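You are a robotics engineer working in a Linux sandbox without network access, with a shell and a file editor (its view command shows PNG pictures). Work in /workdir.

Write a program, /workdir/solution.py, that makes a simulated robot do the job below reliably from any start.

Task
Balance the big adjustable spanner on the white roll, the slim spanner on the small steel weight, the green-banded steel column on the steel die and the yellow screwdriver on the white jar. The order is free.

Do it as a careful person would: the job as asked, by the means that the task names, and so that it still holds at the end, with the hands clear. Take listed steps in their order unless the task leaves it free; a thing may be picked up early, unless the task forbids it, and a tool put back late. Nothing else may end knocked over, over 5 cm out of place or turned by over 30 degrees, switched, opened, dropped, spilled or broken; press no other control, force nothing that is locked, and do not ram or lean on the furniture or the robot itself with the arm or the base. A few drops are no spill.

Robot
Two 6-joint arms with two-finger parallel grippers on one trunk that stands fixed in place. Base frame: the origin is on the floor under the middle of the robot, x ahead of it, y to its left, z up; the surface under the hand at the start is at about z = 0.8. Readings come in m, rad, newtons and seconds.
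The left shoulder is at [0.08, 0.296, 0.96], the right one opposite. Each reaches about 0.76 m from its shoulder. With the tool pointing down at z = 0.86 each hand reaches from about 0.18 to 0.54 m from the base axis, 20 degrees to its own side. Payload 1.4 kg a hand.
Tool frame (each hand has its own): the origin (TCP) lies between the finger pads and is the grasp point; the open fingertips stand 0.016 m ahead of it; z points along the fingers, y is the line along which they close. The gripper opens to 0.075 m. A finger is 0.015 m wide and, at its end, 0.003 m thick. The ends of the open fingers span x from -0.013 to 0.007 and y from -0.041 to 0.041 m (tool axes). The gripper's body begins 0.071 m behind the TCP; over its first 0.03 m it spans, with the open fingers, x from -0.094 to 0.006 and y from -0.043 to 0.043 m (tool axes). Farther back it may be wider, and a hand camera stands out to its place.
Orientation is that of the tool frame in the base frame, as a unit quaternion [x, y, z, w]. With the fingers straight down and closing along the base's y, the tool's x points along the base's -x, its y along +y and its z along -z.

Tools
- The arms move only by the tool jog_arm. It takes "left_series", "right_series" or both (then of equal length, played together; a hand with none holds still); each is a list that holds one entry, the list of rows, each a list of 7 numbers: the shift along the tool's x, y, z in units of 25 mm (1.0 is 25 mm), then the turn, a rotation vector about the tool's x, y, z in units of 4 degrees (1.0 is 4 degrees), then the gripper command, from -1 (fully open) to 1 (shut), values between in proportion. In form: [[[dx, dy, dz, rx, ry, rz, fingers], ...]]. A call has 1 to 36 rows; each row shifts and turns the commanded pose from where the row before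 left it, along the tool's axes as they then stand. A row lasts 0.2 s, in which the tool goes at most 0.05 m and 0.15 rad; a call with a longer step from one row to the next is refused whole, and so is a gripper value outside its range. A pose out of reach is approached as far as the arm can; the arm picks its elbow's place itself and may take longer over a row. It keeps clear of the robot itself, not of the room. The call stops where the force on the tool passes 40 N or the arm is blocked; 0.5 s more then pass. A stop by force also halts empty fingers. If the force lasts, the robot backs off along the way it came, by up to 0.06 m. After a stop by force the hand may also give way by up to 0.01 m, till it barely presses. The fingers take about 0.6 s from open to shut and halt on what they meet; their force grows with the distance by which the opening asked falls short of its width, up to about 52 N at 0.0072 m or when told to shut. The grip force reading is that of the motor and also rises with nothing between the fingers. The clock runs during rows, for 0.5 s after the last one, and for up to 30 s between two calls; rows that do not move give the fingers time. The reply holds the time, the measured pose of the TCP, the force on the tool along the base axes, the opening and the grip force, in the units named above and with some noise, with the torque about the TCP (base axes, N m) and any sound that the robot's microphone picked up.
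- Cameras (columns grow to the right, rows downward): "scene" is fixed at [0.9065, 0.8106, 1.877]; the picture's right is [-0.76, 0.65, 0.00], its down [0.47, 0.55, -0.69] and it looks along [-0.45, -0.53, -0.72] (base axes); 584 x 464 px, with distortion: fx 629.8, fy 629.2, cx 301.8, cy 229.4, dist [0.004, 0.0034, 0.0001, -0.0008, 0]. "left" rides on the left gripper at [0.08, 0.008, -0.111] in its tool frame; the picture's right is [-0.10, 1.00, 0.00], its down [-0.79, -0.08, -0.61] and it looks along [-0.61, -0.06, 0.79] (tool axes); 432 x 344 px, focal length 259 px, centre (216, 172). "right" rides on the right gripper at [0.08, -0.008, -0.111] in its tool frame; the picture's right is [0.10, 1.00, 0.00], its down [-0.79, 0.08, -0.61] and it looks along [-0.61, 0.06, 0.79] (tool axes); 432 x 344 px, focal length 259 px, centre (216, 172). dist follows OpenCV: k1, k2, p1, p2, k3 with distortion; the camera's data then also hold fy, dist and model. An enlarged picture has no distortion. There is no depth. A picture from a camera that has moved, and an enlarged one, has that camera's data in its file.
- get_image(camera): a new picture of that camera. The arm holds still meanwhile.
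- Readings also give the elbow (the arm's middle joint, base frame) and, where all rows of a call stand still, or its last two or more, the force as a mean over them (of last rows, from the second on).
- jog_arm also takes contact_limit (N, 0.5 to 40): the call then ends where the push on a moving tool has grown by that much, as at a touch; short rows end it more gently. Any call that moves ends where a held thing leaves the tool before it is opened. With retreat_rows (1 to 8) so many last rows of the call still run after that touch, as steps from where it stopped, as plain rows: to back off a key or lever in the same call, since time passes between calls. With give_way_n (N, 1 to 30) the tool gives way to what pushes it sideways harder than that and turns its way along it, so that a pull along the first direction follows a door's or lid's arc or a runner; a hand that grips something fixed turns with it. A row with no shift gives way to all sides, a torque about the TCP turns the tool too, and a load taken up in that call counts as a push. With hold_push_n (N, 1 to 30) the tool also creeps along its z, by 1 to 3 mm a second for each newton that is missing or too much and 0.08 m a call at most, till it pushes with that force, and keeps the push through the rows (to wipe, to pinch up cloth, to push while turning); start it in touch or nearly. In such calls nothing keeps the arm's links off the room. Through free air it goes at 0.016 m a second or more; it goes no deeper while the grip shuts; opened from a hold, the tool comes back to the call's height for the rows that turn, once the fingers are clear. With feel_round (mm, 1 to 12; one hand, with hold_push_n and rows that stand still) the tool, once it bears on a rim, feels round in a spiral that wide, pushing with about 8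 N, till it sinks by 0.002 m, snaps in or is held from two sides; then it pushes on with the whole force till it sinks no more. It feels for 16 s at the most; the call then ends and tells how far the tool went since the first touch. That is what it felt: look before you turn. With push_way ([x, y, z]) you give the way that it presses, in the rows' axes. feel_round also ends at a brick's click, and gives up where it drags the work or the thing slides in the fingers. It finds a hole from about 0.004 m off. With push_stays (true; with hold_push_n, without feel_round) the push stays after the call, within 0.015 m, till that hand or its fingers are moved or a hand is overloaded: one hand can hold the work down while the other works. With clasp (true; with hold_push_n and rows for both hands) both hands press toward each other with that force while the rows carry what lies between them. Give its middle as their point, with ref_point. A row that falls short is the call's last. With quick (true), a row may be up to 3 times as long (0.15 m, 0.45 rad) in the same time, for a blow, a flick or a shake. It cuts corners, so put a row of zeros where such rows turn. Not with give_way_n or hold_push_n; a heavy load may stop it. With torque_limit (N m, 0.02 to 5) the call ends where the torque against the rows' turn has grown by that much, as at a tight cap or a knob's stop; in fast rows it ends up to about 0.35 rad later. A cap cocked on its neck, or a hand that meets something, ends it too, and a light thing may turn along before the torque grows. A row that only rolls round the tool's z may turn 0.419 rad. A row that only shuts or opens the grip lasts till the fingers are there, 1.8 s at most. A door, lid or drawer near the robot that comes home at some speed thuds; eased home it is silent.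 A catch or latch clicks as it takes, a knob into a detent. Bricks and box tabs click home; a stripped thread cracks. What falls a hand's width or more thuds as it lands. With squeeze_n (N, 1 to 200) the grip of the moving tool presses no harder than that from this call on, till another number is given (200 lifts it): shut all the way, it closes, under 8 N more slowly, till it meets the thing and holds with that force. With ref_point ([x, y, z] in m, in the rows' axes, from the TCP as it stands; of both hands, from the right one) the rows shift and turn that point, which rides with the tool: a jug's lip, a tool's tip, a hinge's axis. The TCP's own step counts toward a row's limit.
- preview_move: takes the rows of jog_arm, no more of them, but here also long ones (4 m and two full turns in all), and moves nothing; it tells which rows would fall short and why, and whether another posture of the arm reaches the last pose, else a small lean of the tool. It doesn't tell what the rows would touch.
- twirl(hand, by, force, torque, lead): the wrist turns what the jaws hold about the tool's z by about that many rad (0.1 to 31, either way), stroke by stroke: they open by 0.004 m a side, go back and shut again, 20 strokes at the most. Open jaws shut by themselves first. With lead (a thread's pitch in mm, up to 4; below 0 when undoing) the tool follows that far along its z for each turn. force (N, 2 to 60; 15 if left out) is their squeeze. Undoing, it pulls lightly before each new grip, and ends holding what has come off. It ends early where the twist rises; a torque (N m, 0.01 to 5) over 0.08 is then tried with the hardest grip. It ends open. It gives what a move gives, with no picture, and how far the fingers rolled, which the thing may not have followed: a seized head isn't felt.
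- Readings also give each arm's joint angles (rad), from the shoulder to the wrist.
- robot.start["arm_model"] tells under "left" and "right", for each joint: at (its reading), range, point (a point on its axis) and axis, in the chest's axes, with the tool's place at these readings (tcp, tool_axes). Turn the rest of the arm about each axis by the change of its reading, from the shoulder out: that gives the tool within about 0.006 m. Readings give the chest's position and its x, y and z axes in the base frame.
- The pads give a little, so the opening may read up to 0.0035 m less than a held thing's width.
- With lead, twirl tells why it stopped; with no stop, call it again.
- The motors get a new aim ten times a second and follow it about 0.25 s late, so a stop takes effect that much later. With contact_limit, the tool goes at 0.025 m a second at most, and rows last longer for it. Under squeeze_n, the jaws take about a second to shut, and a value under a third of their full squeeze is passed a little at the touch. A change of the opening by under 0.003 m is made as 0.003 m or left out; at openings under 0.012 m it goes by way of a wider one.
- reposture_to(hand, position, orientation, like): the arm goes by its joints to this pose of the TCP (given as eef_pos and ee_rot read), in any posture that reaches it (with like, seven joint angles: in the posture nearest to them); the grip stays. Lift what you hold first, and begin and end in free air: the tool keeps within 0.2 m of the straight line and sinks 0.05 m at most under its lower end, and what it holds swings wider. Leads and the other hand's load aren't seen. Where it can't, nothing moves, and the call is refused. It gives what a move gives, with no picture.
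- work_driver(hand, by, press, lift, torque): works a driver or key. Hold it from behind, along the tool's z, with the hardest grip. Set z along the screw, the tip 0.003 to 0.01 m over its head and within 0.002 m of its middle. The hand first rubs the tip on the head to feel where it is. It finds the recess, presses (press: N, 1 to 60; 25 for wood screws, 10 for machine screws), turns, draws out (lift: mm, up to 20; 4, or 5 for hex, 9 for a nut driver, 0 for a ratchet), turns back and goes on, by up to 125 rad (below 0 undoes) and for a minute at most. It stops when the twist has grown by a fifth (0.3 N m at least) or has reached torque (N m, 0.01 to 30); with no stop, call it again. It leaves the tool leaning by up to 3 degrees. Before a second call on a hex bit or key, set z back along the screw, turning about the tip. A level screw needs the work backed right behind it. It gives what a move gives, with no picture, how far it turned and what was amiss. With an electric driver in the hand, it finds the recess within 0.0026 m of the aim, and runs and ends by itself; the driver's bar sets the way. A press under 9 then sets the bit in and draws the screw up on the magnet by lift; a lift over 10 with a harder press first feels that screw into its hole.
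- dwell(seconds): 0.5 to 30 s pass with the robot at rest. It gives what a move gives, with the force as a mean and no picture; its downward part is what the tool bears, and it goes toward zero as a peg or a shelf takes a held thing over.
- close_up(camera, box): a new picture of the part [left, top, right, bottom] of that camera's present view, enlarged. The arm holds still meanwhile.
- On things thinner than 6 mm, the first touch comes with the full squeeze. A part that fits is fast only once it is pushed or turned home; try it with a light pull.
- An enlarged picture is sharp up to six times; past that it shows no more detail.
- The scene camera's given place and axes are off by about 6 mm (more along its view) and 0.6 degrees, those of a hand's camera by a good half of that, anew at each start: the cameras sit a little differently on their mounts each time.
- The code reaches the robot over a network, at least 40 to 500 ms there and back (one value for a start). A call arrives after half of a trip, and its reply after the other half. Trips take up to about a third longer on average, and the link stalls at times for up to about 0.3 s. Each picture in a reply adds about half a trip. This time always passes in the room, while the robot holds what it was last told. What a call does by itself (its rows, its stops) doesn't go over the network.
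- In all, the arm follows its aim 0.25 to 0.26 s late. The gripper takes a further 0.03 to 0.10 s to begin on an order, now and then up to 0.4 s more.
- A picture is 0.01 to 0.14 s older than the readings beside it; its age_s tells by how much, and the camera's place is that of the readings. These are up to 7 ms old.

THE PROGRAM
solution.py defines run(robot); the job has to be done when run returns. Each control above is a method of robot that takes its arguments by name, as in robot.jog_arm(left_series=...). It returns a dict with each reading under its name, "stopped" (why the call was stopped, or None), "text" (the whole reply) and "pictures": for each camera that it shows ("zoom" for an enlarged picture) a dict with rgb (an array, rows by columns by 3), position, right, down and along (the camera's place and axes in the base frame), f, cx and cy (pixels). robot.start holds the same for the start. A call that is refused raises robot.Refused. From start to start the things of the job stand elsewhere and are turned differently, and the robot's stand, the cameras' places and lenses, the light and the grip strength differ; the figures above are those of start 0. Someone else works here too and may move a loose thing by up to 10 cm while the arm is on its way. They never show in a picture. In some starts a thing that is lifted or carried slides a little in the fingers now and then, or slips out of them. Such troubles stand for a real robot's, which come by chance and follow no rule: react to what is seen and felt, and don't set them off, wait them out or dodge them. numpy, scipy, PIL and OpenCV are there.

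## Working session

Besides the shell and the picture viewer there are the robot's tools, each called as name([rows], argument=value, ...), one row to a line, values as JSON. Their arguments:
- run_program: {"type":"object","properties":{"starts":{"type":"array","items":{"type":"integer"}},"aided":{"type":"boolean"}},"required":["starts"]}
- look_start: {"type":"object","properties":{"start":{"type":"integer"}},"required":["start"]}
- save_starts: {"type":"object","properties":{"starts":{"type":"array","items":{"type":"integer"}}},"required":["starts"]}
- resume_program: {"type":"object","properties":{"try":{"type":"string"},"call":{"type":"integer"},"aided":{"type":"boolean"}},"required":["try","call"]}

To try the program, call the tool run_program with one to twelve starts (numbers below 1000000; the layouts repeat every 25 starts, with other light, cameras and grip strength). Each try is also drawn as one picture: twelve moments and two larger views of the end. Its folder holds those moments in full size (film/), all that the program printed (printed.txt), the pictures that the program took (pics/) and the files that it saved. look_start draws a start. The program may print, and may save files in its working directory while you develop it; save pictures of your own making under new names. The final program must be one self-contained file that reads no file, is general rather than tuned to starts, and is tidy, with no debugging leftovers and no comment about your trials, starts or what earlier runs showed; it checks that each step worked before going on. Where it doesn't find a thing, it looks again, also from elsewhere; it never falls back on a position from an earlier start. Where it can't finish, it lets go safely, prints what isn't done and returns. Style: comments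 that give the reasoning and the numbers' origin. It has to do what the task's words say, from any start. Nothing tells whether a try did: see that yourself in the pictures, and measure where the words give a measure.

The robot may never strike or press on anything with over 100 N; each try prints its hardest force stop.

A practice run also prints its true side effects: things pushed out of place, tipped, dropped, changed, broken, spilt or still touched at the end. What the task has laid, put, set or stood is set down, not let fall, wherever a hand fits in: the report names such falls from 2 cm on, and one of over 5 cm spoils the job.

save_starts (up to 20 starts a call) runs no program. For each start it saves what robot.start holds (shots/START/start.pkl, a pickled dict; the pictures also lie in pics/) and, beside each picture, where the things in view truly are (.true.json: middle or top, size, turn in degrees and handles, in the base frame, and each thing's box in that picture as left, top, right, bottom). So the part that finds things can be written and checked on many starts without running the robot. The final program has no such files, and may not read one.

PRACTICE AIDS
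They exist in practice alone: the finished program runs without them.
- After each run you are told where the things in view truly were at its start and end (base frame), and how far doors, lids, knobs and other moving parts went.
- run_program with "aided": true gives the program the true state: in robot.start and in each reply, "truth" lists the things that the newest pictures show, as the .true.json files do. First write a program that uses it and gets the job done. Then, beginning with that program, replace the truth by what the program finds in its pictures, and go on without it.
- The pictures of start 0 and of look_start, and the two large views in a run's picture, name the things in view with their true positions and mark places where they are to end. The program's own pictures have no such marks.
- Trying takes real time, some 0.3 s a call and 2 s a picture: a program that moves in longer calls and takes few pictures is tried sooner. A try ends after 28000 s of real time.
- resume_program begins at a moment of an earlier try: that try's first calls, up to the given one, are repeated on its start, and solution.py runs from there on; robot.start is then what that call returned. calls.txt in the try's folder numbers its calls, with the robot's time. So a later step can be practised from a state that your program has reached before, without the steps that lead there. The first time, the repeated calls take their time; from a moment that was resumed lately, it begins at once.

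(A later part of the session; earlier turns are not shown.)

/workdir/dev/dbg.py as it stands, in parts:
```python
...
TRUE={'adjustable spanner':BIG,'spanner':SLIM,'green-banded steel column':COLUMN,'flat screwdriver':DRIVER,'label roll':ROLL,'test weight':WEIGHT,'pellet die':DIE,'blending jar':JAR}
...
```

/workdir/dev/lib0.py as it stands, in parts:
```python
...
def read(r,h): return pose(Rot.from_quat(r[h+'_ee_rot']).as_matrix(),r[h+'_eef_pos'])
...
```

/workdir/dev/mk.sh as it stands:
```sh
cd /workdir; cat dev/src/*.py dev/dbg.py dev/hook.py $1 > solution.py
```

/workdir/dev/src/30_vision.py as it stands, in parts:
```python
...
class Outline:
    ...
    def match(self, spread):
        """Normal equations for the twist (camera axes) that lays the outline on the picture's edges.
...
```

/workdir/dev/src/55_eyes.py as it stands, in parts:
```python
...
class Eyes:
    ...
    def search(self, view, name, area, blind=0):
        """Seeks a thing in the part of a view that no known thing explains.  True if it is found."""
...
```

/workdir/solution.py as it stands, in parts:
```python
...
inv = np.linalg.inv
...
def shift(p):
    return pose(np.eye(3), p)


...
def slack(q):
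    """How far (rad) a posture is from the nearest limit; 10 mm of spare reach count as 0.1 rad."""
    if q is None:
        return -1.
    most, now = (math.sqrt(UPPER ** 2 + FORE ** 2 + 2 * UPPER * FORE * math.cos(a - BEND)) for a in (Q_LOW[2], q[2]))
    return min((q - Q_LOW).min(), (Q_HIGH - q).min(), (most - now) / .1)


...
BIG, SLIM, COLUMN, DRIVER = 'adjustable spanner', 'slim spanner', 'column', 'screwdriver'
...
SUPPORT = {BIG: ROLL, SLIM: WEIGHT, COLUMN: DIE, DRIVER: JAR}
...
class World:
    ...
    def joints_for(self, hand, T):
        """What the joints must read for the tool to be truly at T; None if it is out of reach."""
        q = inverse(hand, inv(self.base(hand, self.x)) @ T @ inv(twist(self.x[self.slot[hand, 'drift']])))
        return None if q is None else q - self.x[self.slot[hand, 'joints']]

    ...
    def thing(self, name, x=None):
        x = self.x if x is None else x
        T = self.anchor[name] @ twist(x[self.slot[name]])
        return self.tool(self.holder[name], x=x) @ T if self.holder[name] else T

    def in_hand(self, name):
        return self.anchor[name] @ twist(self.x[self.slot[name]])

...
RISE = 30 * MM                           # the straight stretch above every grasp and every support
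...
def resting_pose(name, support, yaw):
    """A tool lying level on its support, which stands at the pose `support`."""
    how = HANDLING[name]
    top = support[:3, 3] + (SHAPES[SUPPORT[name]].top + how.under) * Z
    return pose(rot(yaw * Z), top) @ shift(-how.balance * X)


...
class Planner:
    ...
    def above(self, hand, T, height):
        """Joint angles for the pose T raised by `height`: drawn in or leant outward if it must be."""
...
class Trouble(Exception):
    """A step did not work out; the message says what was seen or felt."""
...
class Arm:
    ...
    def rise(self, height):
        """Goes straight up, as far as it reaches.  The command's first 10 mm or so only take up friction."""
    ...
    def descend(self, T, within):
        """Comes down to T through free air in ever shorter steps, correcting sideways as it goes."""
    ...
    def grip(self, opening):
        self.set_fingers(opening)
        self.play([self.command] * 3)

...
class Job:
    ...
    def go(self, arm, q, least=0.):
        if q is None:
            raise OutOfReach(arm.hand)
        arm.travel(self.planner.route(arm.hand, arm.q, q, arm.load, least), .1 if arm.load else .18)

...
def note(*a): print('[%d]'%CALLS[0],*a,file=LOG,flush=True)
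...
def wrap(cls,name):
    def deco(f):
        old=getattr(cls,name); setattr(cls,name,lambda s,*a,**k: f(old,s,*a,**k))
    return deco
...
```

run_program(starts=[120,127,129,130,131,132,134,135], aided=true)

```text
start 120: the program ran to its end; ended at 348 s after 353 calls; force stops 0; side effects: none; picture: runs/024_start120/film.png
truly, at the start (base frame, m): adjustable spanner middle [0.375, -0.318, 0.808], turned 86.0 degrees; label roll middle [0.339, -0.525, 0.82], turned -170.0 degrees; spanner middle [0.346, -0.061, 0.804], turned -100.0 degrees; test weight middle [0.47, 0.023, 0.823], turned -56.0 degrees; green-banded steel column middle [0.564, -0.366, 0.807], turned -129.0 degrees; pellet die middle [0.529, -0.146, 0.833], turned 96.0 degrees; flat screwdriver middle [0.551, 0.17, 0.815], turned 47.0 degrees; blending jar middle [0.418, 0.323, 0.842], turned 138.0 degrees; pen middle [0.68, -0.17, 0.805], turned -90.0 degrees
truly, at the end (base frame, m): adjustable spanner middle [0.364, -0.52, 0.846], turned -170.0 degrees; label roll middle [0.339, -0.525, 0.82], turned -170.0 degrees; spanner middle [0.467, 0.025, 0.848], turned -29.0 degrees; test weight middle [0.47, 0.023, 0.823], turned -56.0 degrees; green-banded steel column middle [0.529, -0.146, 0.873], turned -180.0 degrees; pellet die middle [0.529, -0.146, 0.833], turned 96.0 degrees; flat screwdriver middle [0.448, 0.324, 0.9], turned 1.0 degrees; blending jar middle [0.418, 0.323, 0.842], turned 138.0 degrees
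truly, parts that move: middle monitor panel turns from -4 (shut) to 18 (open) degrees: -0.1 at the start, -0.1 to -0.1 on the way, -0.1 at the end; column oven door turns from 0 (shut) to 110 (open) degrees: 0 at the start, 0 to 0 on the way, 0 at the end; columns drawer slides from 0 (shut) to 380 (open) mm: 0 at the start, 0 to 0 on the way, 0 at the end; guard columns drawer slides from 0 (shut) to 380 (open) mm: 0 at the start, 0 to 0 on the way, 0 at the end; left monitor panel turns from -4 (shut) to 18 (open) degrees: -0.1 at the start, -0.1 to -0.1 on the way, -0.1 at the end
adjustable spanner: stopped in row 8 (right hand): the held thing left the tool; the commanded pose is now the measured one
All four tools were seen balanced on their supports, with the hands clear.

start 127: the program ran to its end; ended at 384 s after 334 calls; force stops 0; side effects: none; picture: runs/024_start127/film.png
truly, at the start (base frame, m): adjustable spanner middle [0.402, -0.062, 0.808], turned 85.0 degrees; label roll middle [0.374, -0.273, 0.82], turned 75.0 degrees; spanner middle [0.437, 0.282, 0.804], turned 51.0 degrees; test weight middle [0.509, 0.167, 0.823], turned 122.0 degrees; green-banded steel column middle [0.562, -0.037, 0.807], turned -98.0 degrees; pellet die middle [0.486, -0.039, 0.833], turned 156.0 degrees; flat screwdriver middle [0.599, 0.226, 0.815], turned 81.0 degrees; blending jar middle [0.442, 0.502, 0.842], turned 62.0 degrees; columns drawer middle [0.5, 0.15, 0.622], slid to 0.0 (shut 0.0, open 0.38)
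truly, at the end (base frame, m): adjustable spanner middle [0.349, -0.274, 0.846], turned -1.0 degrees; label roll middle [0.374, -0.273, 0.82], turned 75.0 degrees; spanner middle [0.509, 0.16, 0.848], turned 90.0 degrees; test weight middle [0.509, 0.167, 0.823], turned 122.0 degrees; green-banded steel column middle [0.484, -0.04, 0.873], turned -180.0 degrees; pellet die middle [0.486, -0.039, 0.833], turned 156.0 degrees; flat screwdriver middle [0.415, 0.513, 0.9], turned 157.0 degrees; blending jar middle [0.442, 0.502, 0.842], turned 62.0 degrees
truly, parts that move: columns drawer slides from 0 (shut) to 380 (open) mm: 0 at the start, 0 to 0 on the way, 0 at the end; middle monitor panel turns from -4 (shut) to 18 (open) degrees: -0.1 at the start, -0.1 to -0.1 on the way, -0.1 at the end; left monitor panel turns from -4 (shut) to 18 (open) degrees: -0.1 at the start, -0.1 to -0.1 on the way, -0.1 at the end; guard columns drawer slides from 0 (shut) to 380 (open) mm: 0 at the start, 0 to 0 on the way, 0 at the end
adjustable spanner: the adjustable spanner is not seen where it was
All four tools were seen balanced on their supports, with the hands clear.

start 129: the program ran to its end; ended at 395 s after 349 calls; force stops 0; side effects: none; picture: runs/024_start129/film.png
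truly, at the start (base frame, m): adjustable spanner middle [0.315, -0.388, 0.808], turned 102.0 degrees; label roll middle [0.509, -0.601, 0.82], turned 90.0 degrees; spanner middle [0.421, -0.018, 0.804], turned -22.0 degrees; test weight middle [0.459, -0.144, 0.823], turned 53.0 degrees; green-banded steel column middle [0.51, -0.407, 0.807], turned -178.0 degrees; pellet die middle [0.444, -0.324, 0.833], turned 166.0 degrees; flat screwdriver middle [0.54, -0.026, 0.815], turned -90.0 degrees; blending jar middle [0.45, 0.093, 0.842], turned 180.0 degrees; pen middle [0.63, -0.226, 0.805], turned -90.0 degrees; computer mouse middle [0.689, 0.268, 0.819], turned -75.0 degrees
truly, at the end (base frame, m): adjustable spanner middle [0.534, -0.609, 0.846], turned 160.0 degrees; label roll middle [0.509, -0.601, 0.82], turned 90.0 degrees; spanner middle [0.462, -0.149, 0.848], turned 111.0 degrees; test weight middle [0.459, -0.144, 0.823], turned 53.0 degrees; green-banded steel column middle [0.444, -0.323, 0.873], turned -180.0 degrees; pellet die middle [0.444, -0.324, 0.833], turned 166.0 degrees; flat screwdriver middle [0.478, 0.08, 0.9], turned -19.0 degrees; blending jar middle [0.448, 0.09, 0.842], turned -177.0 degrees
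truly, parts that move: left monitor panel turns from -4 (shut) to 18 (open) degrees: -0.1 at the start, -0.1 to -0.1 on the way, -0.1 at the end; middle monitor panel turns from -4 (shut) to 18 (open) degrees: -0.1 at the start, -0.1 to -0.1 on the way, -0.1 at the end; column oven door turns from 0 (shut) to 110 (open) degrees: 0 at the start, 0 to 0 on the way, 0 at the end
All four tools were seen balanced on their supports, with the hands clear.

start 130: the program ran to its end; ended at 340 s after 310 calls; force stops 0; side effects: none; picture: runs/024_start130/film.png
truly, at the start (base frame, m): adjustable spanner middle [0.31, -0.386, 0.808], turned 73.0 degrees; label roll middle [0.433, -0.627, 0.82], turned 149.0 degrees; spanner middle [0.339, -0.091, 0.804], turned -113.0 degrees; test weight middle [0.443, -0.034, 0.823], turned -102.0 degrees; green-banded steel column middle [0.459, -0.431, 0.807], turned 11.0 degrees; pellet die middle [0.452, -0.36, 0.833], turned -66.0 degrees; flat screwdriver middle [0.543, 0.05, 0.815], turned -96.0 degrees; blending jar middle [0.378, 0.081, 0.842], turned 27.0 degrees; keyboard middle [0.55, 0.57, 0.813], turned -86.0 degrees; pen middle [0.63, -0.257, 0.805], turned -90.0 degrees; computer mouse middle [0.689, 0.218, 0.819], turned -75.0 degrees; left monitor panel middle [0.728, 0.425, 1.067], turned to -0.1 degrees (shut -4.0, open 18.0); middle monitor panel middle [0.738, -0.392, 1.04], turned to -0.1 degrees (shut -4.0, open 18.0)
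truly, at the end (base frame, m): adjustable spanner middle [0.408, -0.628, 0.846], turned 0.0 degrees; label roll middle [0.433, -0.627, 0.82], turned 149.0 degrees; spanner middle [0.445, -0.041, 0.848], turned 110.0 degrees; test weight middle [0.443, -0.034, 0.823], turned -102.0 degrees; green-banded steel column middle [0.451, -0.36, 0.873], turned 0.0 degrees; pellet die middle [0.452, -0.36, 0.833], turned -66.0 degrees; flat screwdriver middle [0.35, 0.089, 0.9], turned 160.0 degrees; blending jar middle [0.378, 0.081, 0.842], turned 26.0 degrees
truly, parts that move: left monitor panel turns from -4 (shut) to 18 (open) degrees: -0.1 at the start, -0.1 to -0.1 on the way, -0.1 at the end; middle monitor panel turns from -4 (shut) to 18 (open) degrees: -0.1 at the start, -0.1 to -0.1 on the way, -0.1 at the end; column oven door turns from 0 (shut) to 110 (open) degrees: 0 at the start, 0 to 0 on the way, 0 at the end
All four tools were seen balanced on their supports, with the hands clear.

start 131: the program ran to its end; ended at 347 s after 319 calls; force stops 0; side effects: none; picture: runs/024_start131/film.png
truly, at the start (base frame, m): adjustable spanner middle [0.403, -0.158, 0.808], turned -73.0 degrees; label roll middle [0.412, -0.491, 0.82], turned -153.0 degrees; spanner middle [0.439, 0.027, 0.804], turned -21.0 degrees; test weight middle [0.446, 0.112, 0.823], turned -116.0 degrees; green-banded steel column middle [0.544, -0.301, 0.807], turned -62.0 degrees; pellet die middle [0.517, -0.159, 0.833], turned -90.0 degrees; flat screwdriver middle [0.593, 0.212, 0.815], turned -7.0 degrees; blending jar middle [0.384, 0.213, 0.842], turned 179.0 degrees
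truly, at the end (base frame, m): adjustable spanner middle [0.435, -0.482, 0.846], turned -161.0 degrees; label roll middle [0.412, -0.491, 0.82], turned -153.0 degrees; spanner middle [0.44, 0.113, 0.848], turned 1.0 degrees; test weight middle [0.446, 0.112, 0.823], turned -116.0 degrees; green-banded steel column middle [0.516, -0.159, 0.873], turned 10.0 degrees; pellet die middle [0.517, -0.159, 0.833], turned -90.0 degrees; flat screwdriver middle [0.414, 0.214, 0.9], turned 0.0 degrees; blending jar middle [0.384, 0.213, 0.842], turned 179.0 degrees
truly, parts that move: middle monitor panel turns from -4 (shut) to 18 (open) degrees: -0.1 at the start, -0.1 to -0.1 on the way, -0.1 at the end; columns drawer slides from 0 (shut) to 380 (open) mm: 0 at the start, 0 to 0 on the way, 0 at the end; guard columns drawer slides from 0 (shut) to 380 (open) mm: 0 at the start, 0 to 0 on the way, 0 at the end; left monitor panel turns from -4 (shut) to 18 (open) degrees: -0.1 at the start, -0.1 to -0.1 on the way, -0.1 at the end
All four tools were seen balanced on their supports, with the hands clear.

start 132: the program ran to its end; ended at 393 s after 323 calls; force stops 0; side effects: none; picture: runs/024_start132/film.png
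truly, at the start (base frame, m): adjustable spanner middle [0.359, -0.244, 0.808], turned 75.0 degrees; label roll middle [0.411, -0.512, 0.82], turned 151.0 degrees; spanner middle [0.498, -0.096, 0.804], turned 94.0 degrees; test weight middle [0.555, -0.042, 0.823], turned -8.0 degrees; green-banded steel column middle [0.551, -0.408, 0.807], turned 119.0 degrees; pellet die middle [0.461, -0.292, 0.833], turned -128.0 degrees; flat screwdriver middle [0.586, 0.122, 0.815], turned -2.0 degrees; blending jar middle [0.504, 0.051, 0.842], turned 166.0 degrees
truly, at the end (base frame, m): adjustable spanner middle [0.386, -0.514, 0.846], turned -1.0 degrees; label roll middle [0.411, -0.512, 0.82], turned 151.0 degrees; spanner middle [0.548, -0.043, 0.848], turned 21.0 degrees; test weight middle [0.555, -0.042, 0.823], turned -8.0 degrees; green-banded steel column middle [0.462, -0.291, 0.873], turned 110.0 degrees; pellet die middle [0.461, -0.292, 0.833], turned -128.0 degrees; flat screwdriver middle [0.526, 0.071, 0.9], turned 40.0 degrees; blending jar middle [0.504, 0.051, 0.842], turned 166.0 degrees
truly, parts that move: middle monitor panel turns from -4 (shut) to 18 (open) degrees: -0.1 at the start, -0.1 to -0.1 on the way, -0.1 at the end; data computer power key slides from 0 (shut) to 3 (open) mm: -0 at the start, -0 to -0 on the way, -0 at the end
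All four tools were seen balanced on their supports, with the hands clear.

start 134: the program ran to its end; ended at 443 s after 338 calls; force stops 0; side effects: none; picture: runs/024_start134/film.png
truly, at the start (base frame, m): adjustable spanner middle [0.35, -0.224, 0.808], turned -3.0 degrees; label roll middle [0.46, -0.446, 0.82], turned -137.0 degrees; spanner middle [0.336, 0.154, 0.804], turned -158.0 degrees; test weight middle [0.371, 0.069, 0.823], turned -20.0 degrees; green-banded steel column middle [0.513, -0.053, 0.807], turned 1.0 degrees; pellet die middle [0.552, -0.124, 0.833], turned 33.0 degrees; flat screwdriver middle [0.524, 0.164, 0.815], turned -103.0 degrees; blending jar middle [0.408, 0.258, 0.842], turned 38.0 degrees; pen middle [0.63, -0.032, 0.805], turned -90.0 degrees; columns drawer middle [0.45, 0.1, 0.622], slid to 0.0 (shut 0.0, open 0.38)
truly, at the end (base frame, m): adjustable spanner middle [0.435, -0.446, 0.846], turned 0.0 degrees; label roll middle [0.46, -0.446, 0.82], turned -137.0 degrees; spanner middle [0.366, 0.064, 0.848], turned 50.0 degrees; test weight middle [0.371, 0.069, 0.823], turned -20.0 degrees; green-banded steel column middle [0.552, -0.124, 0.873], turned 20.0 degrees; pellet die middle [0.552, -0.124, 0.833], turned 33.0 degrees; flat screwdriver middle [0.381, 0.267, 0.9], turned 161.0 degrees; blending jar middle [0.408, 0.258, 0.842], turned 38.0 degrees
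truly, parts that move: columns drawer slides from 0 (shut) to 380 (open) mm: 0 at the start, 0 to 0 on the way, 0 at the end; left monitor panel turns from -4 (shut) to 18 (open) degrees: -0.1 at the start, -0.1 to -0.1 on the way, -0.1 at the end; middle monitor panel turns from -4 (shut) to 18 (open) degrees: -0.1 at the start, -0.1 to -0.1 on the way, -0.1 at the end
All four tools were seen balanced on their supports, with the hands clear.

start 135: the program ran to its end; ended at 335 s after 345 calls; force stops 0; side effects: none; picture: runs/024_start135/film.png
truly, at the start (base frame, m): adjustable spanner middle [0.324, -0.155, 0.808], turned 75.0 degrees; label roll middle [0.322, -0.461, 0.82], turned -82.0 degrees; spanner middle [0.313, 0.095, 0.804], turned -73.0 degrees; test weight middle [0.42, 0.105, 0.823], turned -40.0 degrees; green-banded steel column middle [0.494, -0.238, 0.807], turned -165.0 degrees; pellet die middle [0.421, -0.148, 0.833], turned 68.0 degrees; flat screwdriver middle [0.535, 0.245, 0.815], turned 108.0 degrees; blending jar middle [0.393, 0.266, 0.842], turned -19.0 degrees; pen middle [0.63, -0.026, 0.805], turned -90.0 degrees; columns drawer middle [0.45, 0.1, 0.622], slid to 0.0 (shut 0.0, open 0.38)
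truly, at the end (base frame, m): adjustable spanner middle [0.296, -0.461, 0.846], turned -1.0 degrees; label roll middle [0.322, -0.461, 0.82], turned -82.0 degrees; spanner middle [0.417, 0.099, 0.848], turned 70.0 degrees; test weight middle [0.42, 0.105, 0.823], turned -40.0 degrees; green-banded steel column middle [0.421, -0.148, 0.873], turned -180.0 degrees; pellet die middle [0.421, -0.148, 0.833], turned 68.0 degrees; flat screwdriver middle [0.372, 0.285, 0.9], turned 140.0 degrees; blending jar middle [0.393, 0.266, 0.842], turned -19.0 degrees
truly, parts that move: columns drawer slides from 0 (shut) to 380 (open) mm: 0 at the start, 0 to 0 on the way, 0 at the end; guard columns drawer slides from 0 (shut) to 380 (open) mm: 0 at the start, 0 to 0 on the way, 0 at the end; left monitor panel turns from -4 (shut) to 18 (open) degrees: -0.1 at the start, -0.1 to -0.1 on the way, -0.1 at the end; middle monitor panel turns from -4 (shut) to 18 (open) degrees: -0.1 at the start, -0.1 to -0.1 on the way, -0.1 at the end
slim spanner: the slim spanner is not seen where it was
All four tools were seen balanced on their supports, with the hands clear.
```

```bash
cd /workdir; cat > dev/an.py <<'E'
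# anomalies only
import sys,re
for d in sys.argv[1:]:
    out=[]; mv=''; c0=0
    for l in open(d+'/log.txt'):
        l=re.sub(' +',' ',l.rstrip()).split(' inhand')[0]
        c=int(re.match(r'\[(\d+)',l).group(1)) if l.startswith('[') else 0
        if '* MOVE' in l:
            mv=l.split('MOVE ')[1]; c0=c
            if 'RELAY' in l or float(mv.split()[6])>6: out.append(l)
        elif '* REL' in l:
            m=re.search(r'rest \[(.*?)\] true (\S+),(\S+)',l)
            if not m: out.append(l); continue
            r=list(map(float,m.group(1).split())); x,y=float(m.group(2)),float(m.group(3))
            lim={'adju':4,'slim':3,'colu':2.2,'scre':3.5}[mv[:4]]
            if max(abs(x),abs(y))>lim or abs(r[2])>3 or c-c0>74: out.append(l+' | '+mv+' n=%d'%(c-c0))
        elif re.search(r'\* (TROUBLE|SCAN|SLID|SOUND|TRUE)|Traceback|Error',l): out.append(l[:110])
    if out: print('==',d.split('/')[-1]); print('\n'.join(out))
E
python dev/an.py runs/024_*
```

```text
== 024_start120
[55] * TROUBLE stopped in row 8 (right hand): the held thing left the tool; the commanded pose is now the
== 024_start127
[25] * TRUE adjustable spanner [0.402, -0.062, 0.808] 85.0 -> [0.403, 0.0, 0.808] 85.0 tilt 0
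[26] * TRUE adjustable spanner [0.403, 0.0, 0.808] 85.0 -> [0.403, 0.017, 0.808] 85.0 tilt 0
[31] * TROUBLE the adjustable spanner is not seen where it was
== 024_start129
[33] * SCAN column
== 024_start130
[120] * TRUE slim spanner [0.339, -0.091, 0.804] -113.0 -> [0.335, -0.089, 0.804] -112.0 tilt 1
== 024_start134
[28] * SCAN screwdriver
== 024_start135
[111] * TRUE slim spanner [0.313, 0.095, 0.804] -73.0 -> [0.307, 0.034, 0.804] -73.0 tilt 1
[118] * TROUBLE the slim spanner is not seen where it was
```

```bash
cd /workdir; grep 'confirm\|SCAN' runs/024_start129/log.txt | cut -c1-100 | sed -n 5,30p; echo; grep 'confirm\|SCAN' runs/024_start134/log.txt | cut -c1-100 | head -24; echo; sed -n '/MOVE scre/,/inspect/p' runs/024_start129/log.txt | cut -c1-190; sed -n '/MOVE slim/,/^\[13[0-9]\]/p' runs/024_start130/log.txt | cut -c1-170
```

```text
[15] * confirm scene scre v9 0.18 no [ 527.5 -740.   815.5] off 714
[16] * confirm scene scre v10 0.14 no [542.5  85.  815.5] off 111
[17] * confirm scene scre v11 0.19 no [ 540.  -740.   815.5] off 714
[18]   confirm scene roll v12 0.79 OK [ 497.5 -612.5  800. ] off 16
[19]   confirm scene die v13 0.57 OK [ 435. -330.  800.] off 11
[20]   confirm scene adju v14 0.55 OK [ 302.5 -387.5  807.5] off 13
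[21]   confirm scene colu v15 0.40 OK [ 500. -415.  807.] off 13
[22] * confirm scene colu v16 0.27 no [ 622.5 -227.5  807. ] off 212
[23]   confirm scene colu v17 0.40 OK [ 490.  -412.5  807. ] off 21
[24] * confirm scene colu v18 0.23 no [ 625.  -197.5  807. ] off 239
[25] * confirm scene colu v19 0.25 no [ 502.5 -757.5  807. ] off 351
[26] * confirm scene colu v20 0.12 no [ 472.5 -760.   807. ] off 355
[27]   confirm scene slim v21 0.47 OK [415.  -22.5 803.7] off 7
[28] * confirm scene slim v22 0.29 no [ 540.  -760.   803.7] off 751
[29]   confirm scene slim v23 0.31 OK [ 552.5 -760.   803.7] off 754
[30]   confirm scene slim v24 0.31 OK [ 607.5 -760.   803.7] off 765
[31] * confirm scene slim v25 0.29 no [ 650.  -760.   803.7] off 777
[32] * confirm scene slim v26 0.25 no [ 497.5 -420.   803.7] off 409
[33]   confirm scene weig v27 0.70 OK [ 452.5 -150.   800. ] off 9
[33] * SCAN column
[39]   confirm right colu v30 0.34 OK [ 625. -225.  807.] off 215
[40] * confirm right colu v31 0.33 no [ 625.  -237.5  807. ] off 205
[44] * confirm left colu v33 0.29 no [495. 555. 807.] off 962
[45] * confirm left colu v34 0.28 no [500.  472.5 807. ] off 880
[46] * confirm left colu v35 0.29 no [495.  537.5 807. ] off 945
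[47] * confirm left colu v36 0.26 no [547.5 592.5 807. ] off 1000

[11]   confirm scene jar v5 0.69 OK [425. 255. 800.] off 17
[12]   confirm scene scre v6 0.40 OK [535.  160.  815.5] off 12
[13]   confirm scene scre v7 0.35 OK [537.5 170.  815.5] off 15
[14] * confirm scene scre v8 0.66 no [477.5 492.5 815.5] off 332
[15] * confirm scene scre v9 0.63 no [477.5 480.  815.5] off 319
[16] * confirm scene scre v10 0.41 no [485.  285.  815.5] off 127
[17] * confirm scene scre v11 0.21 no [485.  375.  815.5] off 215
[18]   confirm scene roll v12 0.78 OK [ 472.5 -450.   800. ] off 13
[19]   confirm scene die v13 0.63 OK [ 565.  -127.5  800. ] off 13
[20]   confirm scene adju v14 0.55 OK [ 365.  -225.   807.5] off 15
[21]   confirm scene colu v15 0.68 OK [525.  -57.5 807. ] off 13
[22]   confirm scene slim v16 0.49 OK [350.  152.5 803.7] off 14
[23]   confirm scene slim v17 0.47 OK [340.  150.  803.7] off 6
[24] * confirm scene slim v18 0.25 no [287.5 200.  803.7] off 67
[25] * confirm scene slim v19 0.26 no [272.5 207.5 803.7] off 83
[26] * confirm scene slim v20 0.22 no [287.5  50.  803.7] off 115
[27] * confirm scene slim v21 0.25 no [387.5 167.5 803.7] off 53
[28]   confirm scene weig v22 0.77 OK [385.   67.5 800. ] off 14
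[28] * SCAN screwdriver
[31]   confirm left scre v24 0.64 OK [540.  162.5 815.5] off 16
[105]   confirm scene adju v51 0.45 OK [ 448.9 -446.7  846.7] off 14

[202] * MOVE scre left f0 g-50 l10 t16 2.5
[205]   v91 grasp [-87.  -39.6 146.5   0.3   0.1  -0. ] w48.9 scr 0.64
[208]   v93 grasp [-44.5 -24.   73.    0.1   0.   -0.3] w48.9 scr 0.64
[213]     descend  n=4 err [-0.4  0.1 -2.8] lag [-1.  -0.1  2.3]
[215]   v95 grasp [ 0.7 -1.1 26.6  0.2 -0.3 -0.5] w48.9 scr 0.59
[219]     descend  n=4 err [-0.3 -0.3  0.7] lag [-0.5 -1.   5.9]
[221]   v97 grasp [ 0.8 -0.4  9.1  0.5 -0.6 -0.4] w48.9 scr 0.58
[228]     touch  n=7 err [ 1.  -0.1 -0.1] lag [ 1.5 -1.6  5.7]
[232]     x n2 [-1.2  0.4 -0.4 -0.4  2.   0.5] scr 0.56/0.89 scr 0.56/0.19
[232]   v100  inhand [ 0.3  0.7 -1.4 -0.4  2.   0.5] w32.7 scr 0.56
[237]     x n2 [-0.9  0.8 -0.8 -0.4  2.   0.6] scr 0.61/0.89 scr 0.55/0.89 jar 0.65/1.00
[237]   v102 rest [-26.8  -9.3  29.    0.    0.6] true 27.2,10.7 z929 t1 inhand [-0.5  0.8 -0.8 -0.4  1.7  0.5] w32.7 scr 0.61 jar 0.65
[242]     descend  n=4 err [-0.2  0.5 -0.3] lag [-3.1 -1.1  0.4]
[245]     x n2 [-0.8  1.  -1.  -0.4  2.   0.7] scr 0.63/0.89 scr 0.51/0.91 jar 0.63/0.83
[245]   v105 rest [-0.8 -2.  15.3 -0.2 -0.3] true 0.5,2.0 z916 t1 inhand [ 1.2  1.1 -1.9 -0.4  1.5  0.5] w32.7 scr 0.63 jar 0.73
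[248]     descend  n=3 err [-0.5  0.7  0.4] lag [-5.4  0.8 -0.6]
[251]     x n2 [-0.4  1.1 -1.5 -0.4  1.9  0.6] scr 0.59/0.89 scr 0.51/0.91 jar 0.62/0.76
[251]   v108 rest [-0.8  0.7  6.3  0.1  0.5] true 0.3,-0.2 z907 t1 inhand [ 0.9  1.1 -1.8 -0.4  1.6  0.5] w32.7 scr 0.59 jar 0.73
[260]     touch  n=9 err [ 1.9 -0.1  0.1] lag [-1.1 -0.5  3.2]
[263]     x n2 [-0.4  1.1 -1.5 -0.4  1.9  0.6] scr 0.59/0.89 scr 0.50/0.90 jar 0.62/0.71
[263]   v111 rest [ 1.7  0.3 -0.6  0.   0.3] true -2.0,0.1 z901 t1 inhand [ 0.9  1.1 -1.9 -0.4  1.6  0.5] w32.7 scr 0.59 jar 0.74
[263] * REL rest [ 1.7  0.3 -0.6  0.   0.3] true -2.0,0.1 z901 t1 inhand [ 0.9  1.1 -1.9 -0.4  1.6  0.5] lag [-1.1 -0.5  3.2]
[269]   v113 rest [-0.8 -1.7  3.1  0.1 -1.1] true -1.6,-0.3 z900 t0 w52.7 scr 0.65
[274]   inspect adj 0.59B sli 0.63B col 0.51 scr 0.61B rol 0.83 wei 0.55 die 0.59 jar 0.61
[89] * MOVE slim right f1 g-14 l0 t0 0.1
[92]   v40 grasp [ 59.3   4.2 146.3  -0.4   0.   -0.3] w31.9 sli 0.65
[95]   v42 grasp [26.5  1.2 71.3 -0.2  0.2  0.3] w31.9 sli 0.78
[100]     descend  n=4 err [ 0.2  0.1 -0. ] lag [ 1.4 -0.1  1.8]
[102]   v44 grasp [-0.   0.2 29.5 -0.3 -0.  -0.1] w31.9 sli 0.79
[108]     descend  n=6 err [0.4 0.2 0.5] lag [2.8 1.6 5.7]
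[110]   v46 grasp [-0.   0.1  9.1  0.   0.6 -0.1] w31.9 sli 0.77
[119]     touch True n=9 err [-0.8 -0.8  1.5] lag [-0.2 -0.9  4.2]
[120] * TRUE slim spanner [0.339, -0.091, 0.804] -113.0 -> [0.335, -0.089, 0.804] -112.0 tilt 1
[123]     x n2 [-1.9 -0.2 -2.7 -0.   0.4  0.6] sli 0.74/0.33 sli 0.52/0.31
[123]   v49  inhand [-0.3 -0.  -0.5  0.   0.7  0.5] w12.3 sli 0.78
[128]     x n2 [ 0.5 -0.3 -1.3 -0.   0.8  0. ] sli 0.69/0.32 sli 0.68/0.53 wei 0.68/1.00
[128]   v52 rest [13.3 29.  37.2 -0.  -1.3] true -14.4,-30.4 z884 t1 inhand [ 1.6 -0.1  2.9 -0.4 -0.8  0.3] w12.3 sli 0.69 wei 0.79
[133]     descend  n=4 err [-0.5  0.2  0.4] lag [-1.4  1.8  2.5]
```

```bash
cd /workdir; python - <<'E'
import cv2,numpy as np
L=[('024_start134',6),('024_start134',8),('024_start129',15),('024_start129',21)]
ims=[cv2.resize(cv2.imread('runs/%s/v%03d.jpg'%x),(584,464)) for x in L]
cv2.imwrite('viz/s.png',np.vstack([np.hstack(ims[:2]),np.hstack(ims[2:])]))
import pickle
R=pickle.load(open('runs/024_start129/rec.pkl','rb')); o=None
for r in R:
    j=r[6].get('jar')
    if j and (j['centre'],j['yaw'])!=o: o=(j['centre'],j['yaw']); print(r[0],r[2],o)
E
grep -n 'MOVE\|SCAN' runs/024_start129/log.txt; grep ' v[0-9]* \(grasp\|rest\)' runs/024_start129/log.txt | awk '{print $1,$2}' | tr '\n' ' '
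```

```text
0 left ([0.45, 0.093, 0.842], 180.0)
112 left ([0.448, 0.09, 0.842], -177.0)
24:[33] * SCAN column
34:[53] * MOVE adju right f1 g12 l30 t0 1.4
58:[121] * MOVE slim right f0 g28 l10 t0 0.1
82:[202] * MOVE scre left f0 g-50 l10 t16 2.5
106:[274] * MOVE colu right f0 g18 l10 t0 0.2
[56] v41 [59] v43 [66] v45 [72] v47 [88] v52 [94] v54 [100] v57 [110] v60 [116] v62 [124] v65 [127] v67 [135] v69 [143] v71 [164] v77 [172] v80 [180] v83 [191] v86 [197] v88 [205] v91 [208] v93 [215] v95 [221] v97 [237] v102 [245] v105 [251] v108 [263] v111 [269] v113 [277] v116 [280] v118 [289] v120 [296] v122 [313] v128 [322] v131 [329] v134 [338] v137 [344] v139 
```

View /workdir/viz/s.png

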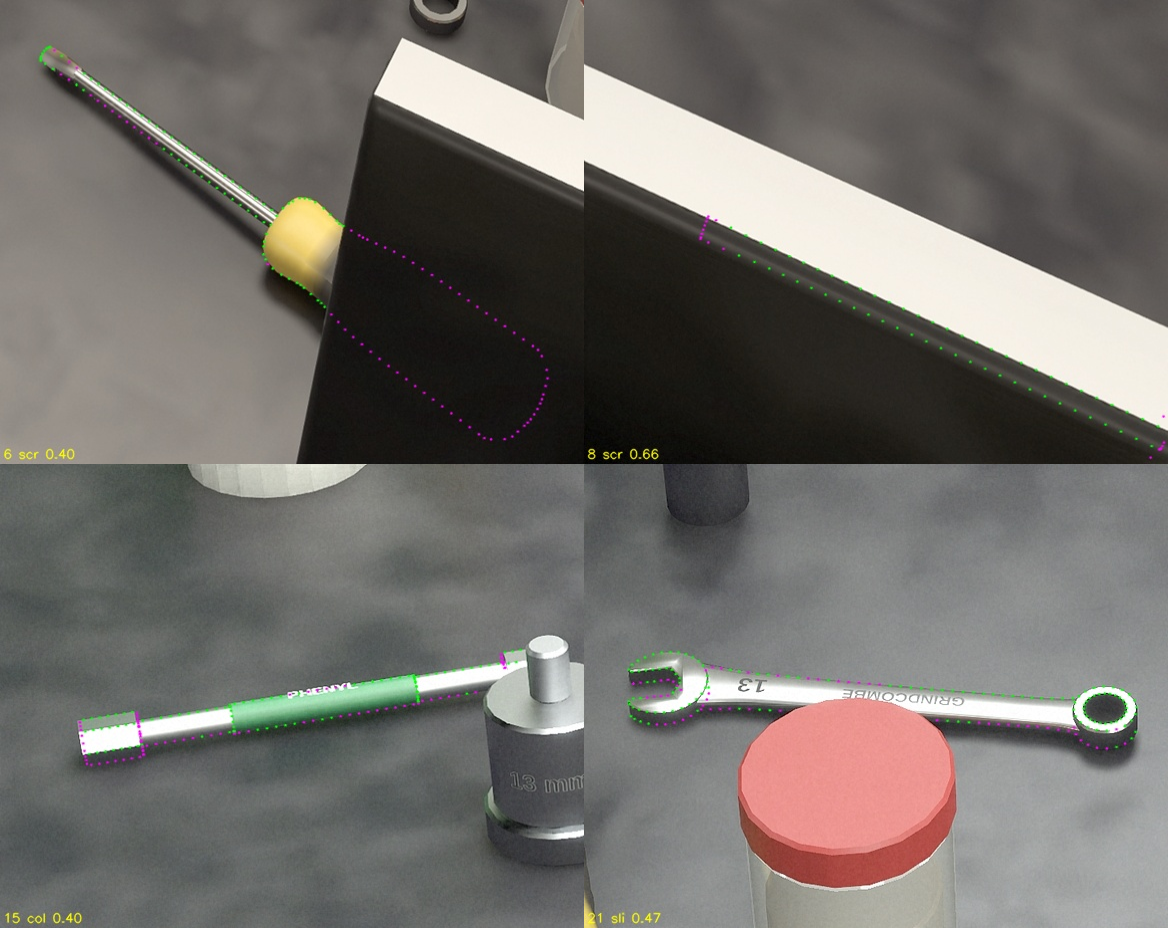

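```bash
cd /workdir; cat > dev/exp_drop.py <<'E'
# dev only: lets each tool fall off-centre once, to practise the recovery
DROPPED=set(); RNG=np.random.default_rng()
@wrap(Job,'place')
def _(old,s,arm,yaw):
    name=arm.load; w=s.world
    if name in DROPPED: return old(s,arm,yaw)
    DROPPED.add(name); su=SUPPORT[name]
    dx=RNG.choice([-1,1])*({BIG:.045,SLIM:.025,COLUMN:.02,DRIVER:.04}[name]+RNG.uniform(0,.015))
    for dx in dx,-dx:
        T=lambda up: shift(up*Z)@resting_pose(name,w.thing(su),yaw)@shift([dx,RNG.uniform(-.003,.003),0])@inv(w.in_hand(name))
        if slack(w.joints_for(arm.hand,T(.01)))>.06: break
    s.go(arm,s.planner.above(arm.hand,T(0),RISE),T(.02)[2,3]); arm.descend(T(.014),.003)
    note('* TROUBLE staged',name,dx)
    arm.grip(.06); arm.rise(.06); arm.grip(0)
    raise Trouble('staged fall')
E
sh dev/mk.sh dev/exp_drop.py; python -c "import ast;ast.parse(open('solution.py').read())"
```

```text
(no output)
```

run_program(starts=[106,111,116,123], aided=true)

```text
start 106: the program ran to its end; ended at 2673 s after 860 calls; force stops 0; side effects: tools on the floor; tools on the floor; tools was dropped, not set down; picture: runs/025_start106/film.png
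truly, at the start (base frame, m): adjustable spanner middle [0.403, -0.158, 0.808], turned -73.0 degrees; label roll middle [0.412, -0.491, 0.82], turned -153.0 degrees; spanner middle [0.439, 0.027, 0.804], turned -21.0 degrees; test weight middle [0.446, 0.112, 0.823], turned -116.0 degrees; green-banded steel column middle [0.544, -0.301, 0.807], turned -62.0 degrees; pellet die middle [0.517, -0.159, 0.833], turned -90.0 degrees; flat screwdriver middle [0.593, 0.212, 0.815], turned -7.0 degrees; blending jar middle [0.384, 0.213, 0.842], turned 179.0 degrees
truly, at the end (base frame, m): adjustable spanner middle [0.438, -0.489, 0.846], turned 179.0 degrees; label roll middle [0.412, -0.491, 0.82], turned -153.0 degrees; test weight middle [0.446, 0.112, 0.823], turned -116.0 degrees; green-banded steel column middle [0.518, -0.158, 0.872], turned 21.0 degrees; pellet die middle [0.517, -0.159, 0.833], turned -90.0 degrees; blending jar middle [0.384, 0.214, 0.842], turned 178.0 degrees
truly, parts that move: middle monitor panel turns from -4 (shut) to 18 (open) degrees: -0.1 at the start, -0.1 to -0.1 on the way, -0.1 at the end; columns drawer slides from 0 (shut) to 380 (open) mm: 0 at the start, 0 to 0 on the way, 0 at the end; guard columns drawer slides from 0 (shut) to 380 (open) mm: 0 at the start, 0 to 0 on the way, 0 at the end; left monitor panel turns from -4 (shut) to 18 (open) degrees: -0.1 at the start, -0.1 to -0.1 on the way, -0.1 at the end; column oven door turns from 0 (shut) to 110 (open) degrees: 0 at the start, 0 to 0 on the way, 0 at the end; data computer power key slides from 0 (shut) to 3 (open) mm: -0 at the start, -0 to -0 on the way, -0 at the end
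adjustable spanner: staged fall
slim spanner: staged fall
screwdriver: staged fall
column: the column is not seen where it was
column: staged fall
Not done: the slim spanner is not balanced on the weight.
Not done: the screwdriver is not balanced on the jar.

start 111: the program ran to its end; ended at 569 s after 510 calls; force stops 0; side effects: none; picture: runs/025_start111/film.png
truly, at the start (base frame, m): adjustable spanner middle [0.432, -0.064, 0.808], turned 89.0 degrees; label roll middle [0.544, -0.287, 0.82], turned -108.0 degrees; spanner middle [0.468, 0.218, 0.804], turned 89.0 degrees; test weight middle [0.596, 0.198, 0.823], turned 106.0 degrees; green-banded steel column middle [0.594, 0.099, 0.807], turned 0.0 degrees; pellet die middle [0.548, 0.004, 0.833], turned 4.0 degrees; flat screwdriver middle [0.589, 0.347, 0.815], turned -84.0 degrees; blending jar middle [0.416, 0.429, 0.842], turned -130.0 degrees
truly, at the end (base frame, m): adjustable spanner middle [0.518, -0.289, 0.846], turned 0.0 degrees; label roll middle [0.543, -0.287, 0.82], turned -108.0 degrees; spanner middle [0.604, 0.194, 0.848], turned 170.0 degrees; test weight middle [0.596, 0.195, 0.823], turned 105.0 degrees; green-banded steel column middle [0.547, 0.003, 0.872], turned -70.0 degrees; pellet die middle [0.548, 0.004, 0.833], turned 4.0 degrees; flat screwdriver middle [0.442, 0.432, 0.9], turned -2.0 degrees; blending jar middle [0.413, 0.434, 0.842], turned -129.0 degrees
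truly, parts that move: middle monitor panel turns from -4 (shut) to 18 (open) degrees: -0.1 at the start, -0.1 to -0.1 on the way, -0.1 at the end; columns drawer slides from 0 (shut) to 380 (open) mm: 0 at the start, 0 to 0 on the way, 0 at the end; left monitor panel turns from -4 (shut) to 18 (open) degrees: -0.1 at the start, -0.1 to -0.1 on the way, -0.1 at the end; data computer power key slides from 0 (shut) to 3 (open) mm: -0 at the start, -0 to -0 on the way, -0 at the end
adjustable spanner: staged fall
slim spanner: staged fall
screwdriver: staged fall
column: staged fall
All four tools were seen balanced on their supports, with the hands clear.

start 116: the program ran to its end; ended at 1606 s after 701 calls; force stops 0; side effects: tools tipped; tools on the floor; tools was dropped, not set down; picture: runs/025_start116/film.png
truly, at the start (base frame, m): adjustable spanner middle [0.461, -0.322, 0.808], turned -30.0 degrees; label roll middle [0.376, -0.583, 0.82], turned -54.0 degrees; spanner middle [0.407, -0.013, 0.804], turned -78.0 degrees; test weight middle [0.488, -0.022, 0.823], turned -58.0 degrees; green-banded steel column middle [0.577, -0.447, 0.807], turned -10.0 degrees; pellet die middle [0.455, -0.2, 0.833], turned 98.0 degrees; flat screwdriver middle [0.571, -0.103, 0.815], turned 77.0 degrees; blending jar middle [0.369, 0.153, 0.842], turned 103.0 degrees
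truly, at the end (base frame, m): adjustable spanner middle [0.357, -0.6, 0.846], turned 41.0 degrees; label roll middle [0.376, -0.583, 0.82], turned -54.0 degrees; spanner middle [0.494, -0.017, 0.848], turned -150.0 degrees; test weight middle [0.489, -0.021, 0.823], turned -58.0 degrees; green-banded steel column middle [0.455, -0.2, 0.872], turned -90.0 degrees; pellet die middle [0.455, -0.2, 0.833], turned 98.0 degrees; blending jar middle [0.369, 0.153, 0.842], turned 103.0 degrees
truly, parts that move: middle monitor panel turns from -4 (shut) to 18 (open) degrees: -0.1 at the start, -0.1 to -0.1 on the way, -0.1 at the end; column oven door turns from 0 (shut) to 110 (open) degrees: 0 at the start, 0 to 0 on the way, 0 at the end; columns drawer slides from 0 (shut) to 380 (open) mm: 0 at the start, 0 to 0 on the way, 0 at the end; left monitor panel turns from -4 (shut) to 18 (open) degrees: -0.1 at the start, -0.1 to -0.1 on the way, -0.1 at the end
adjustable spanner: the adjustable spanner is not seen where it was
adjustable spanner: staged fall
slim spanner: staged fall
screwdriver: staged fall
column: staged fall
Not done: the screwdriver is not balanced on the jar.

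start 123: the program ran to its end; ended at 1969 s after 618 calls; force stops 0; side effects: tools tipped; tools on the floor; tools was dropped, not set down; picture: runs/025_start123/film.png
truly, at the start (base frame, m): adjustable spanner middle [0.377, -0.244, 0.808], turned -102.0 degrees; label roll middle [0.355, -0.43, 0.82], turned 90.0 degrees; spanner middle [0.473, 0.012, 0.804], turned 15.0 degrees; test weight middle [0.345, 0.089, 0.823], turned 112.0 degrees; green-banded steel column middle [0.56, -0.22, 0.807], turned 118.0 degrees; pellet die middle [0.49, -0.093, 0.833], turned 128.0 degrees; flat screwdriver middle [0.562, 0.236, 0.815], turned -88.0 degrees; blending jar middle [0.462, 0.256, 0.842], turned 64.0 degrees
truly, at the end (base frame, m): adjustable spanner middle [0.144, -0.583, 0.008], turned -11.0 degrees; label roll middle [0.355, -0.43, 0.82], turned 90.0 degrees; spanner middle [0.4, 0.013, 0.848], turned -91.0 degrees; test weight middle [0.4, 0.008, 0.823], turned 115.0 degrees; green-banded steel column middle [0.488, -0.093, 0.873], turned 180.0 degrees; pellet die middle [0.49, -0.093, 0.833], turned 128.0 degrees; flat screwdriver middle [0.452, 0.225, 0.9], turned -110.0 degrees; blending jar middle [0.462, 0.252, 0.842], turned 63.0 degrees
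truly, parts that move: middle monitor panel turns from -4 (shut) to 18 (open) degrees: -0.1 at the start, -0.1 to -0.1 on the way, -0.1 at the end; column oven door turns from 0 (shut) to 110 (open) degrees: 0 at the start, 0 to 0 on the way, 0 at the end; columns drawer slides from 0 (shut) to 380 (open) mm: 0 at the start, 0 to 0 on the way, 0 at the end; left monitor panel turns from -4 (shut) to 18 (open) degrees: -0.1 at the start, -0.1 to -0.1 on the way, -0.1 at the end; guard columns drawer slides from 0 (shut) to 380 (open) mm: 0 at the start, 0 to 0 on the way, 0 at the end
adjustable spanner: staged fall
slim spanner: staged fall
slim spanner: the weight is not seen where it was
screwdriver: staged fall
column: staged fall
Not done: the adjustable spanner is not balanced on the roll.
```

```bash
cd /workdir; for s in 106 111 116 123; do echo == $s; grep -h '\* TRUE\|TROUBLE\|MOVE\|SOUND\|\* REL' runs/025_start$s/log.txt | grep -v 'staged fall' | sed 's/ inhand.*//; s/  */ /g; s/adjustable spanner/adj/; s/slim spanner/slim/; s/\* //' | cut -c1-125; done
```

```text
== 106
[18] MOVE adju right f1 g12 l0 t0 0.0
[57] TROUBLE staged adj -0.0458413444862268
[73] MOVE adju right f1 g12 l20 t0 0.5
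[137] REL rest [-0.7 -0.3 -0.7 -0.7 -1.3] true 1.0,1.0 z849 t1
[148] MOVE slim left f0 g28 l15 t0 0.3
[189] TROUBLE staged slim -0.027802538988337545
[190] SOUND ['heard: thud, thud']
[232] MOVE scre left f0 g-50 l10 t0 1.4
[272] TROUBLE staged screwdriver -0.04323192322150593
[273] SOUND ['heard: thud']
[274] SOUND ['heard: thud, thud']
[495] MOVE colu right f1 g-18 l20 t0 1.0
[502] TRUE column [0.544, -0.301, 0.807] -62.0 -> [0.513, -0.236, 0.807] -62.0 tilt 0
[508] TROUBLE the column is not seen where it was
[557] MOVE colu right f1 g-18 l20 t0 0.7
[594] TROUBLE staged column 0.023747898694011737
[645] MOVE colu right f0 g18 l20 t-8 1.9
[708] REL rest [ 0.3 0.3 -0.9 0.1 -0.4] true -1.3,-0.6 z872 t90
== 111
[18] MOVE adju right f0 g4 l10 t0 0.1
[57] TROUBLE staged adj -0.04845707930680261
[68] MOVE adju right f0 g4 l5 t0 0.1
[130] REL rest [ 0.6 -0.6 0.8 0.2 0.6] true 1.0,2.0 z849 t2
[141] MOVE slim left f1 g-14 l30 t0 1.0
[182] TROUBLE staged slim 0.028329355440277034
[194] MOVE scre left f0 g-50 l-5 t8 0.5
[232] TROUBLE staged screwdriver 0.052788873053905304
[233] TRUE jar [0.416, 0.429, 0.842] -130.0 -> [0.414, 0.433, 0.843] -129.0 tilt 0
[242] MOVE scre left f0 g-50 l0 t0 0.1
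[302] REL rest [-0.1 -0.6 -0.9 -0.1 -0.1] true 0.9,1.0 z901 t22
[313] MOVE slim left f1 g31 l20 t0 2.8
[375] REL rest [-1.2 -0.1 1.9 -0.3 -0.2] true 2.0,0.6 z848 t1
[386] MOVE colu left f0 g18 l35 t0 2.1
[429] TROUBLE staged column 0.02413137106945053
[440] MOVE colu left f1 g18 l35 t0 5.4
[499] REL rest [-0.2 0.7 -0.6 0.1 -0.9] true -0.6,1.3 z873 t90
== 116
[24] MOVE adju right f0 g4 l0 t0 0.0
[31] TRUE adj [0.461, -0.322, 0.808] -30.0 -> [0.527, -0.358, 0.808] -30.0 tilt 0
[36] TROUBLE the adj is not seen where it was
[44] MOVE adju right f0 g4 l10 t0 0.1
[78] TROUBLE staged adj 0.05836176658192922
[88] MOVE adju right f0 g4 l-5 t0 3.2
[151] REL rest [-0.3 0.7 -0.6 0.7 -1.3] true 1.5,0.4 z848 t0
[162] MOVE slim right f1 g-14 l25 t0 0.7
[202] TROUBLE staged slim -0.0360634925661885
[217] MOVE slim right f1 g-14 l30 t0 1.6
[310] REL rest [-0.2 -0.7 3.5 -0.1 -0.1] true -0.7,1.0 z851 t178
[321] MOVE scre right f0 g-50 l30 t0 1.4
[359] TROUBLE staged screwdriver -0.05482265627367089
[360] SOUND ['heard: thud, thud']
[566] MOVE colu right f1 g-18 l25 t0 0.7
[605] TROUBLE staged column -0.03289087013232944
[624] MOVE colu right f1 g-18 l0 t0 0.0
[686] REL rest [-0.5 -0.2 -0.6 -0.6 0.4] true 0.0,0.0 z872 t89
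== 123
[23] MOVE adju right f1 g12 l0 t0 0.0
[61] TROUBLE staged adj 0.053486289137890726
[62] SOUND ['heard: thud']
[164] MOVE slim right f0 g28 l25 t0 0.8
[207] TROUBLE staged slim 0.03887351842690594
[226] MOVE slim left f0 g28 l0 t0 0.0
[230] TRUE weight [0.345, 0.089, 0.823] 112.0 -> [0.374, 0.046, 0.823] 112.0 tilt 0
[231] TRUE weight [0.374, 0.046, 0.823] 112.0 -> [0.4, 0.008, 0.823] 115.0 tilt 0
[232] TROUBLE the weight is not seen where it was
[249] MOVE slim left f0 g28 l15 t0 0.2
[317] REL rest [ 1.4 -0.2 0.6 -0.2 -0.1] true -2.0,1.1 z848 t179
[337] MOVE scre left f1 g-50 l-5 t8 3.1
[377] TROUBLE staged screwdriver -0.042174977343896906
[378] TRUE jar [0.462, 0.256, 0.842] 64.0 -> [0.462, 0.252, 0.842] 63.0 tilt 0
[402] MOVE scre left f1 g-50 l0 t8 0.7
[463] REL rest [ 0.3 0.3 -1.3 -0.3 0.6] true 1.2,0.2 z900 t0
[479] MOVE colu right f0 g18 l-5 t0 1.1
[520] TROUBLE staged column -0.031876222520585834
[540] MOVE colu right f0 g18 l20 t-15 4.8
[602] REL rest [-0.6 0.4 -0.4 0.2 -0.2] true -2.0,-0.0 z874 t1
```

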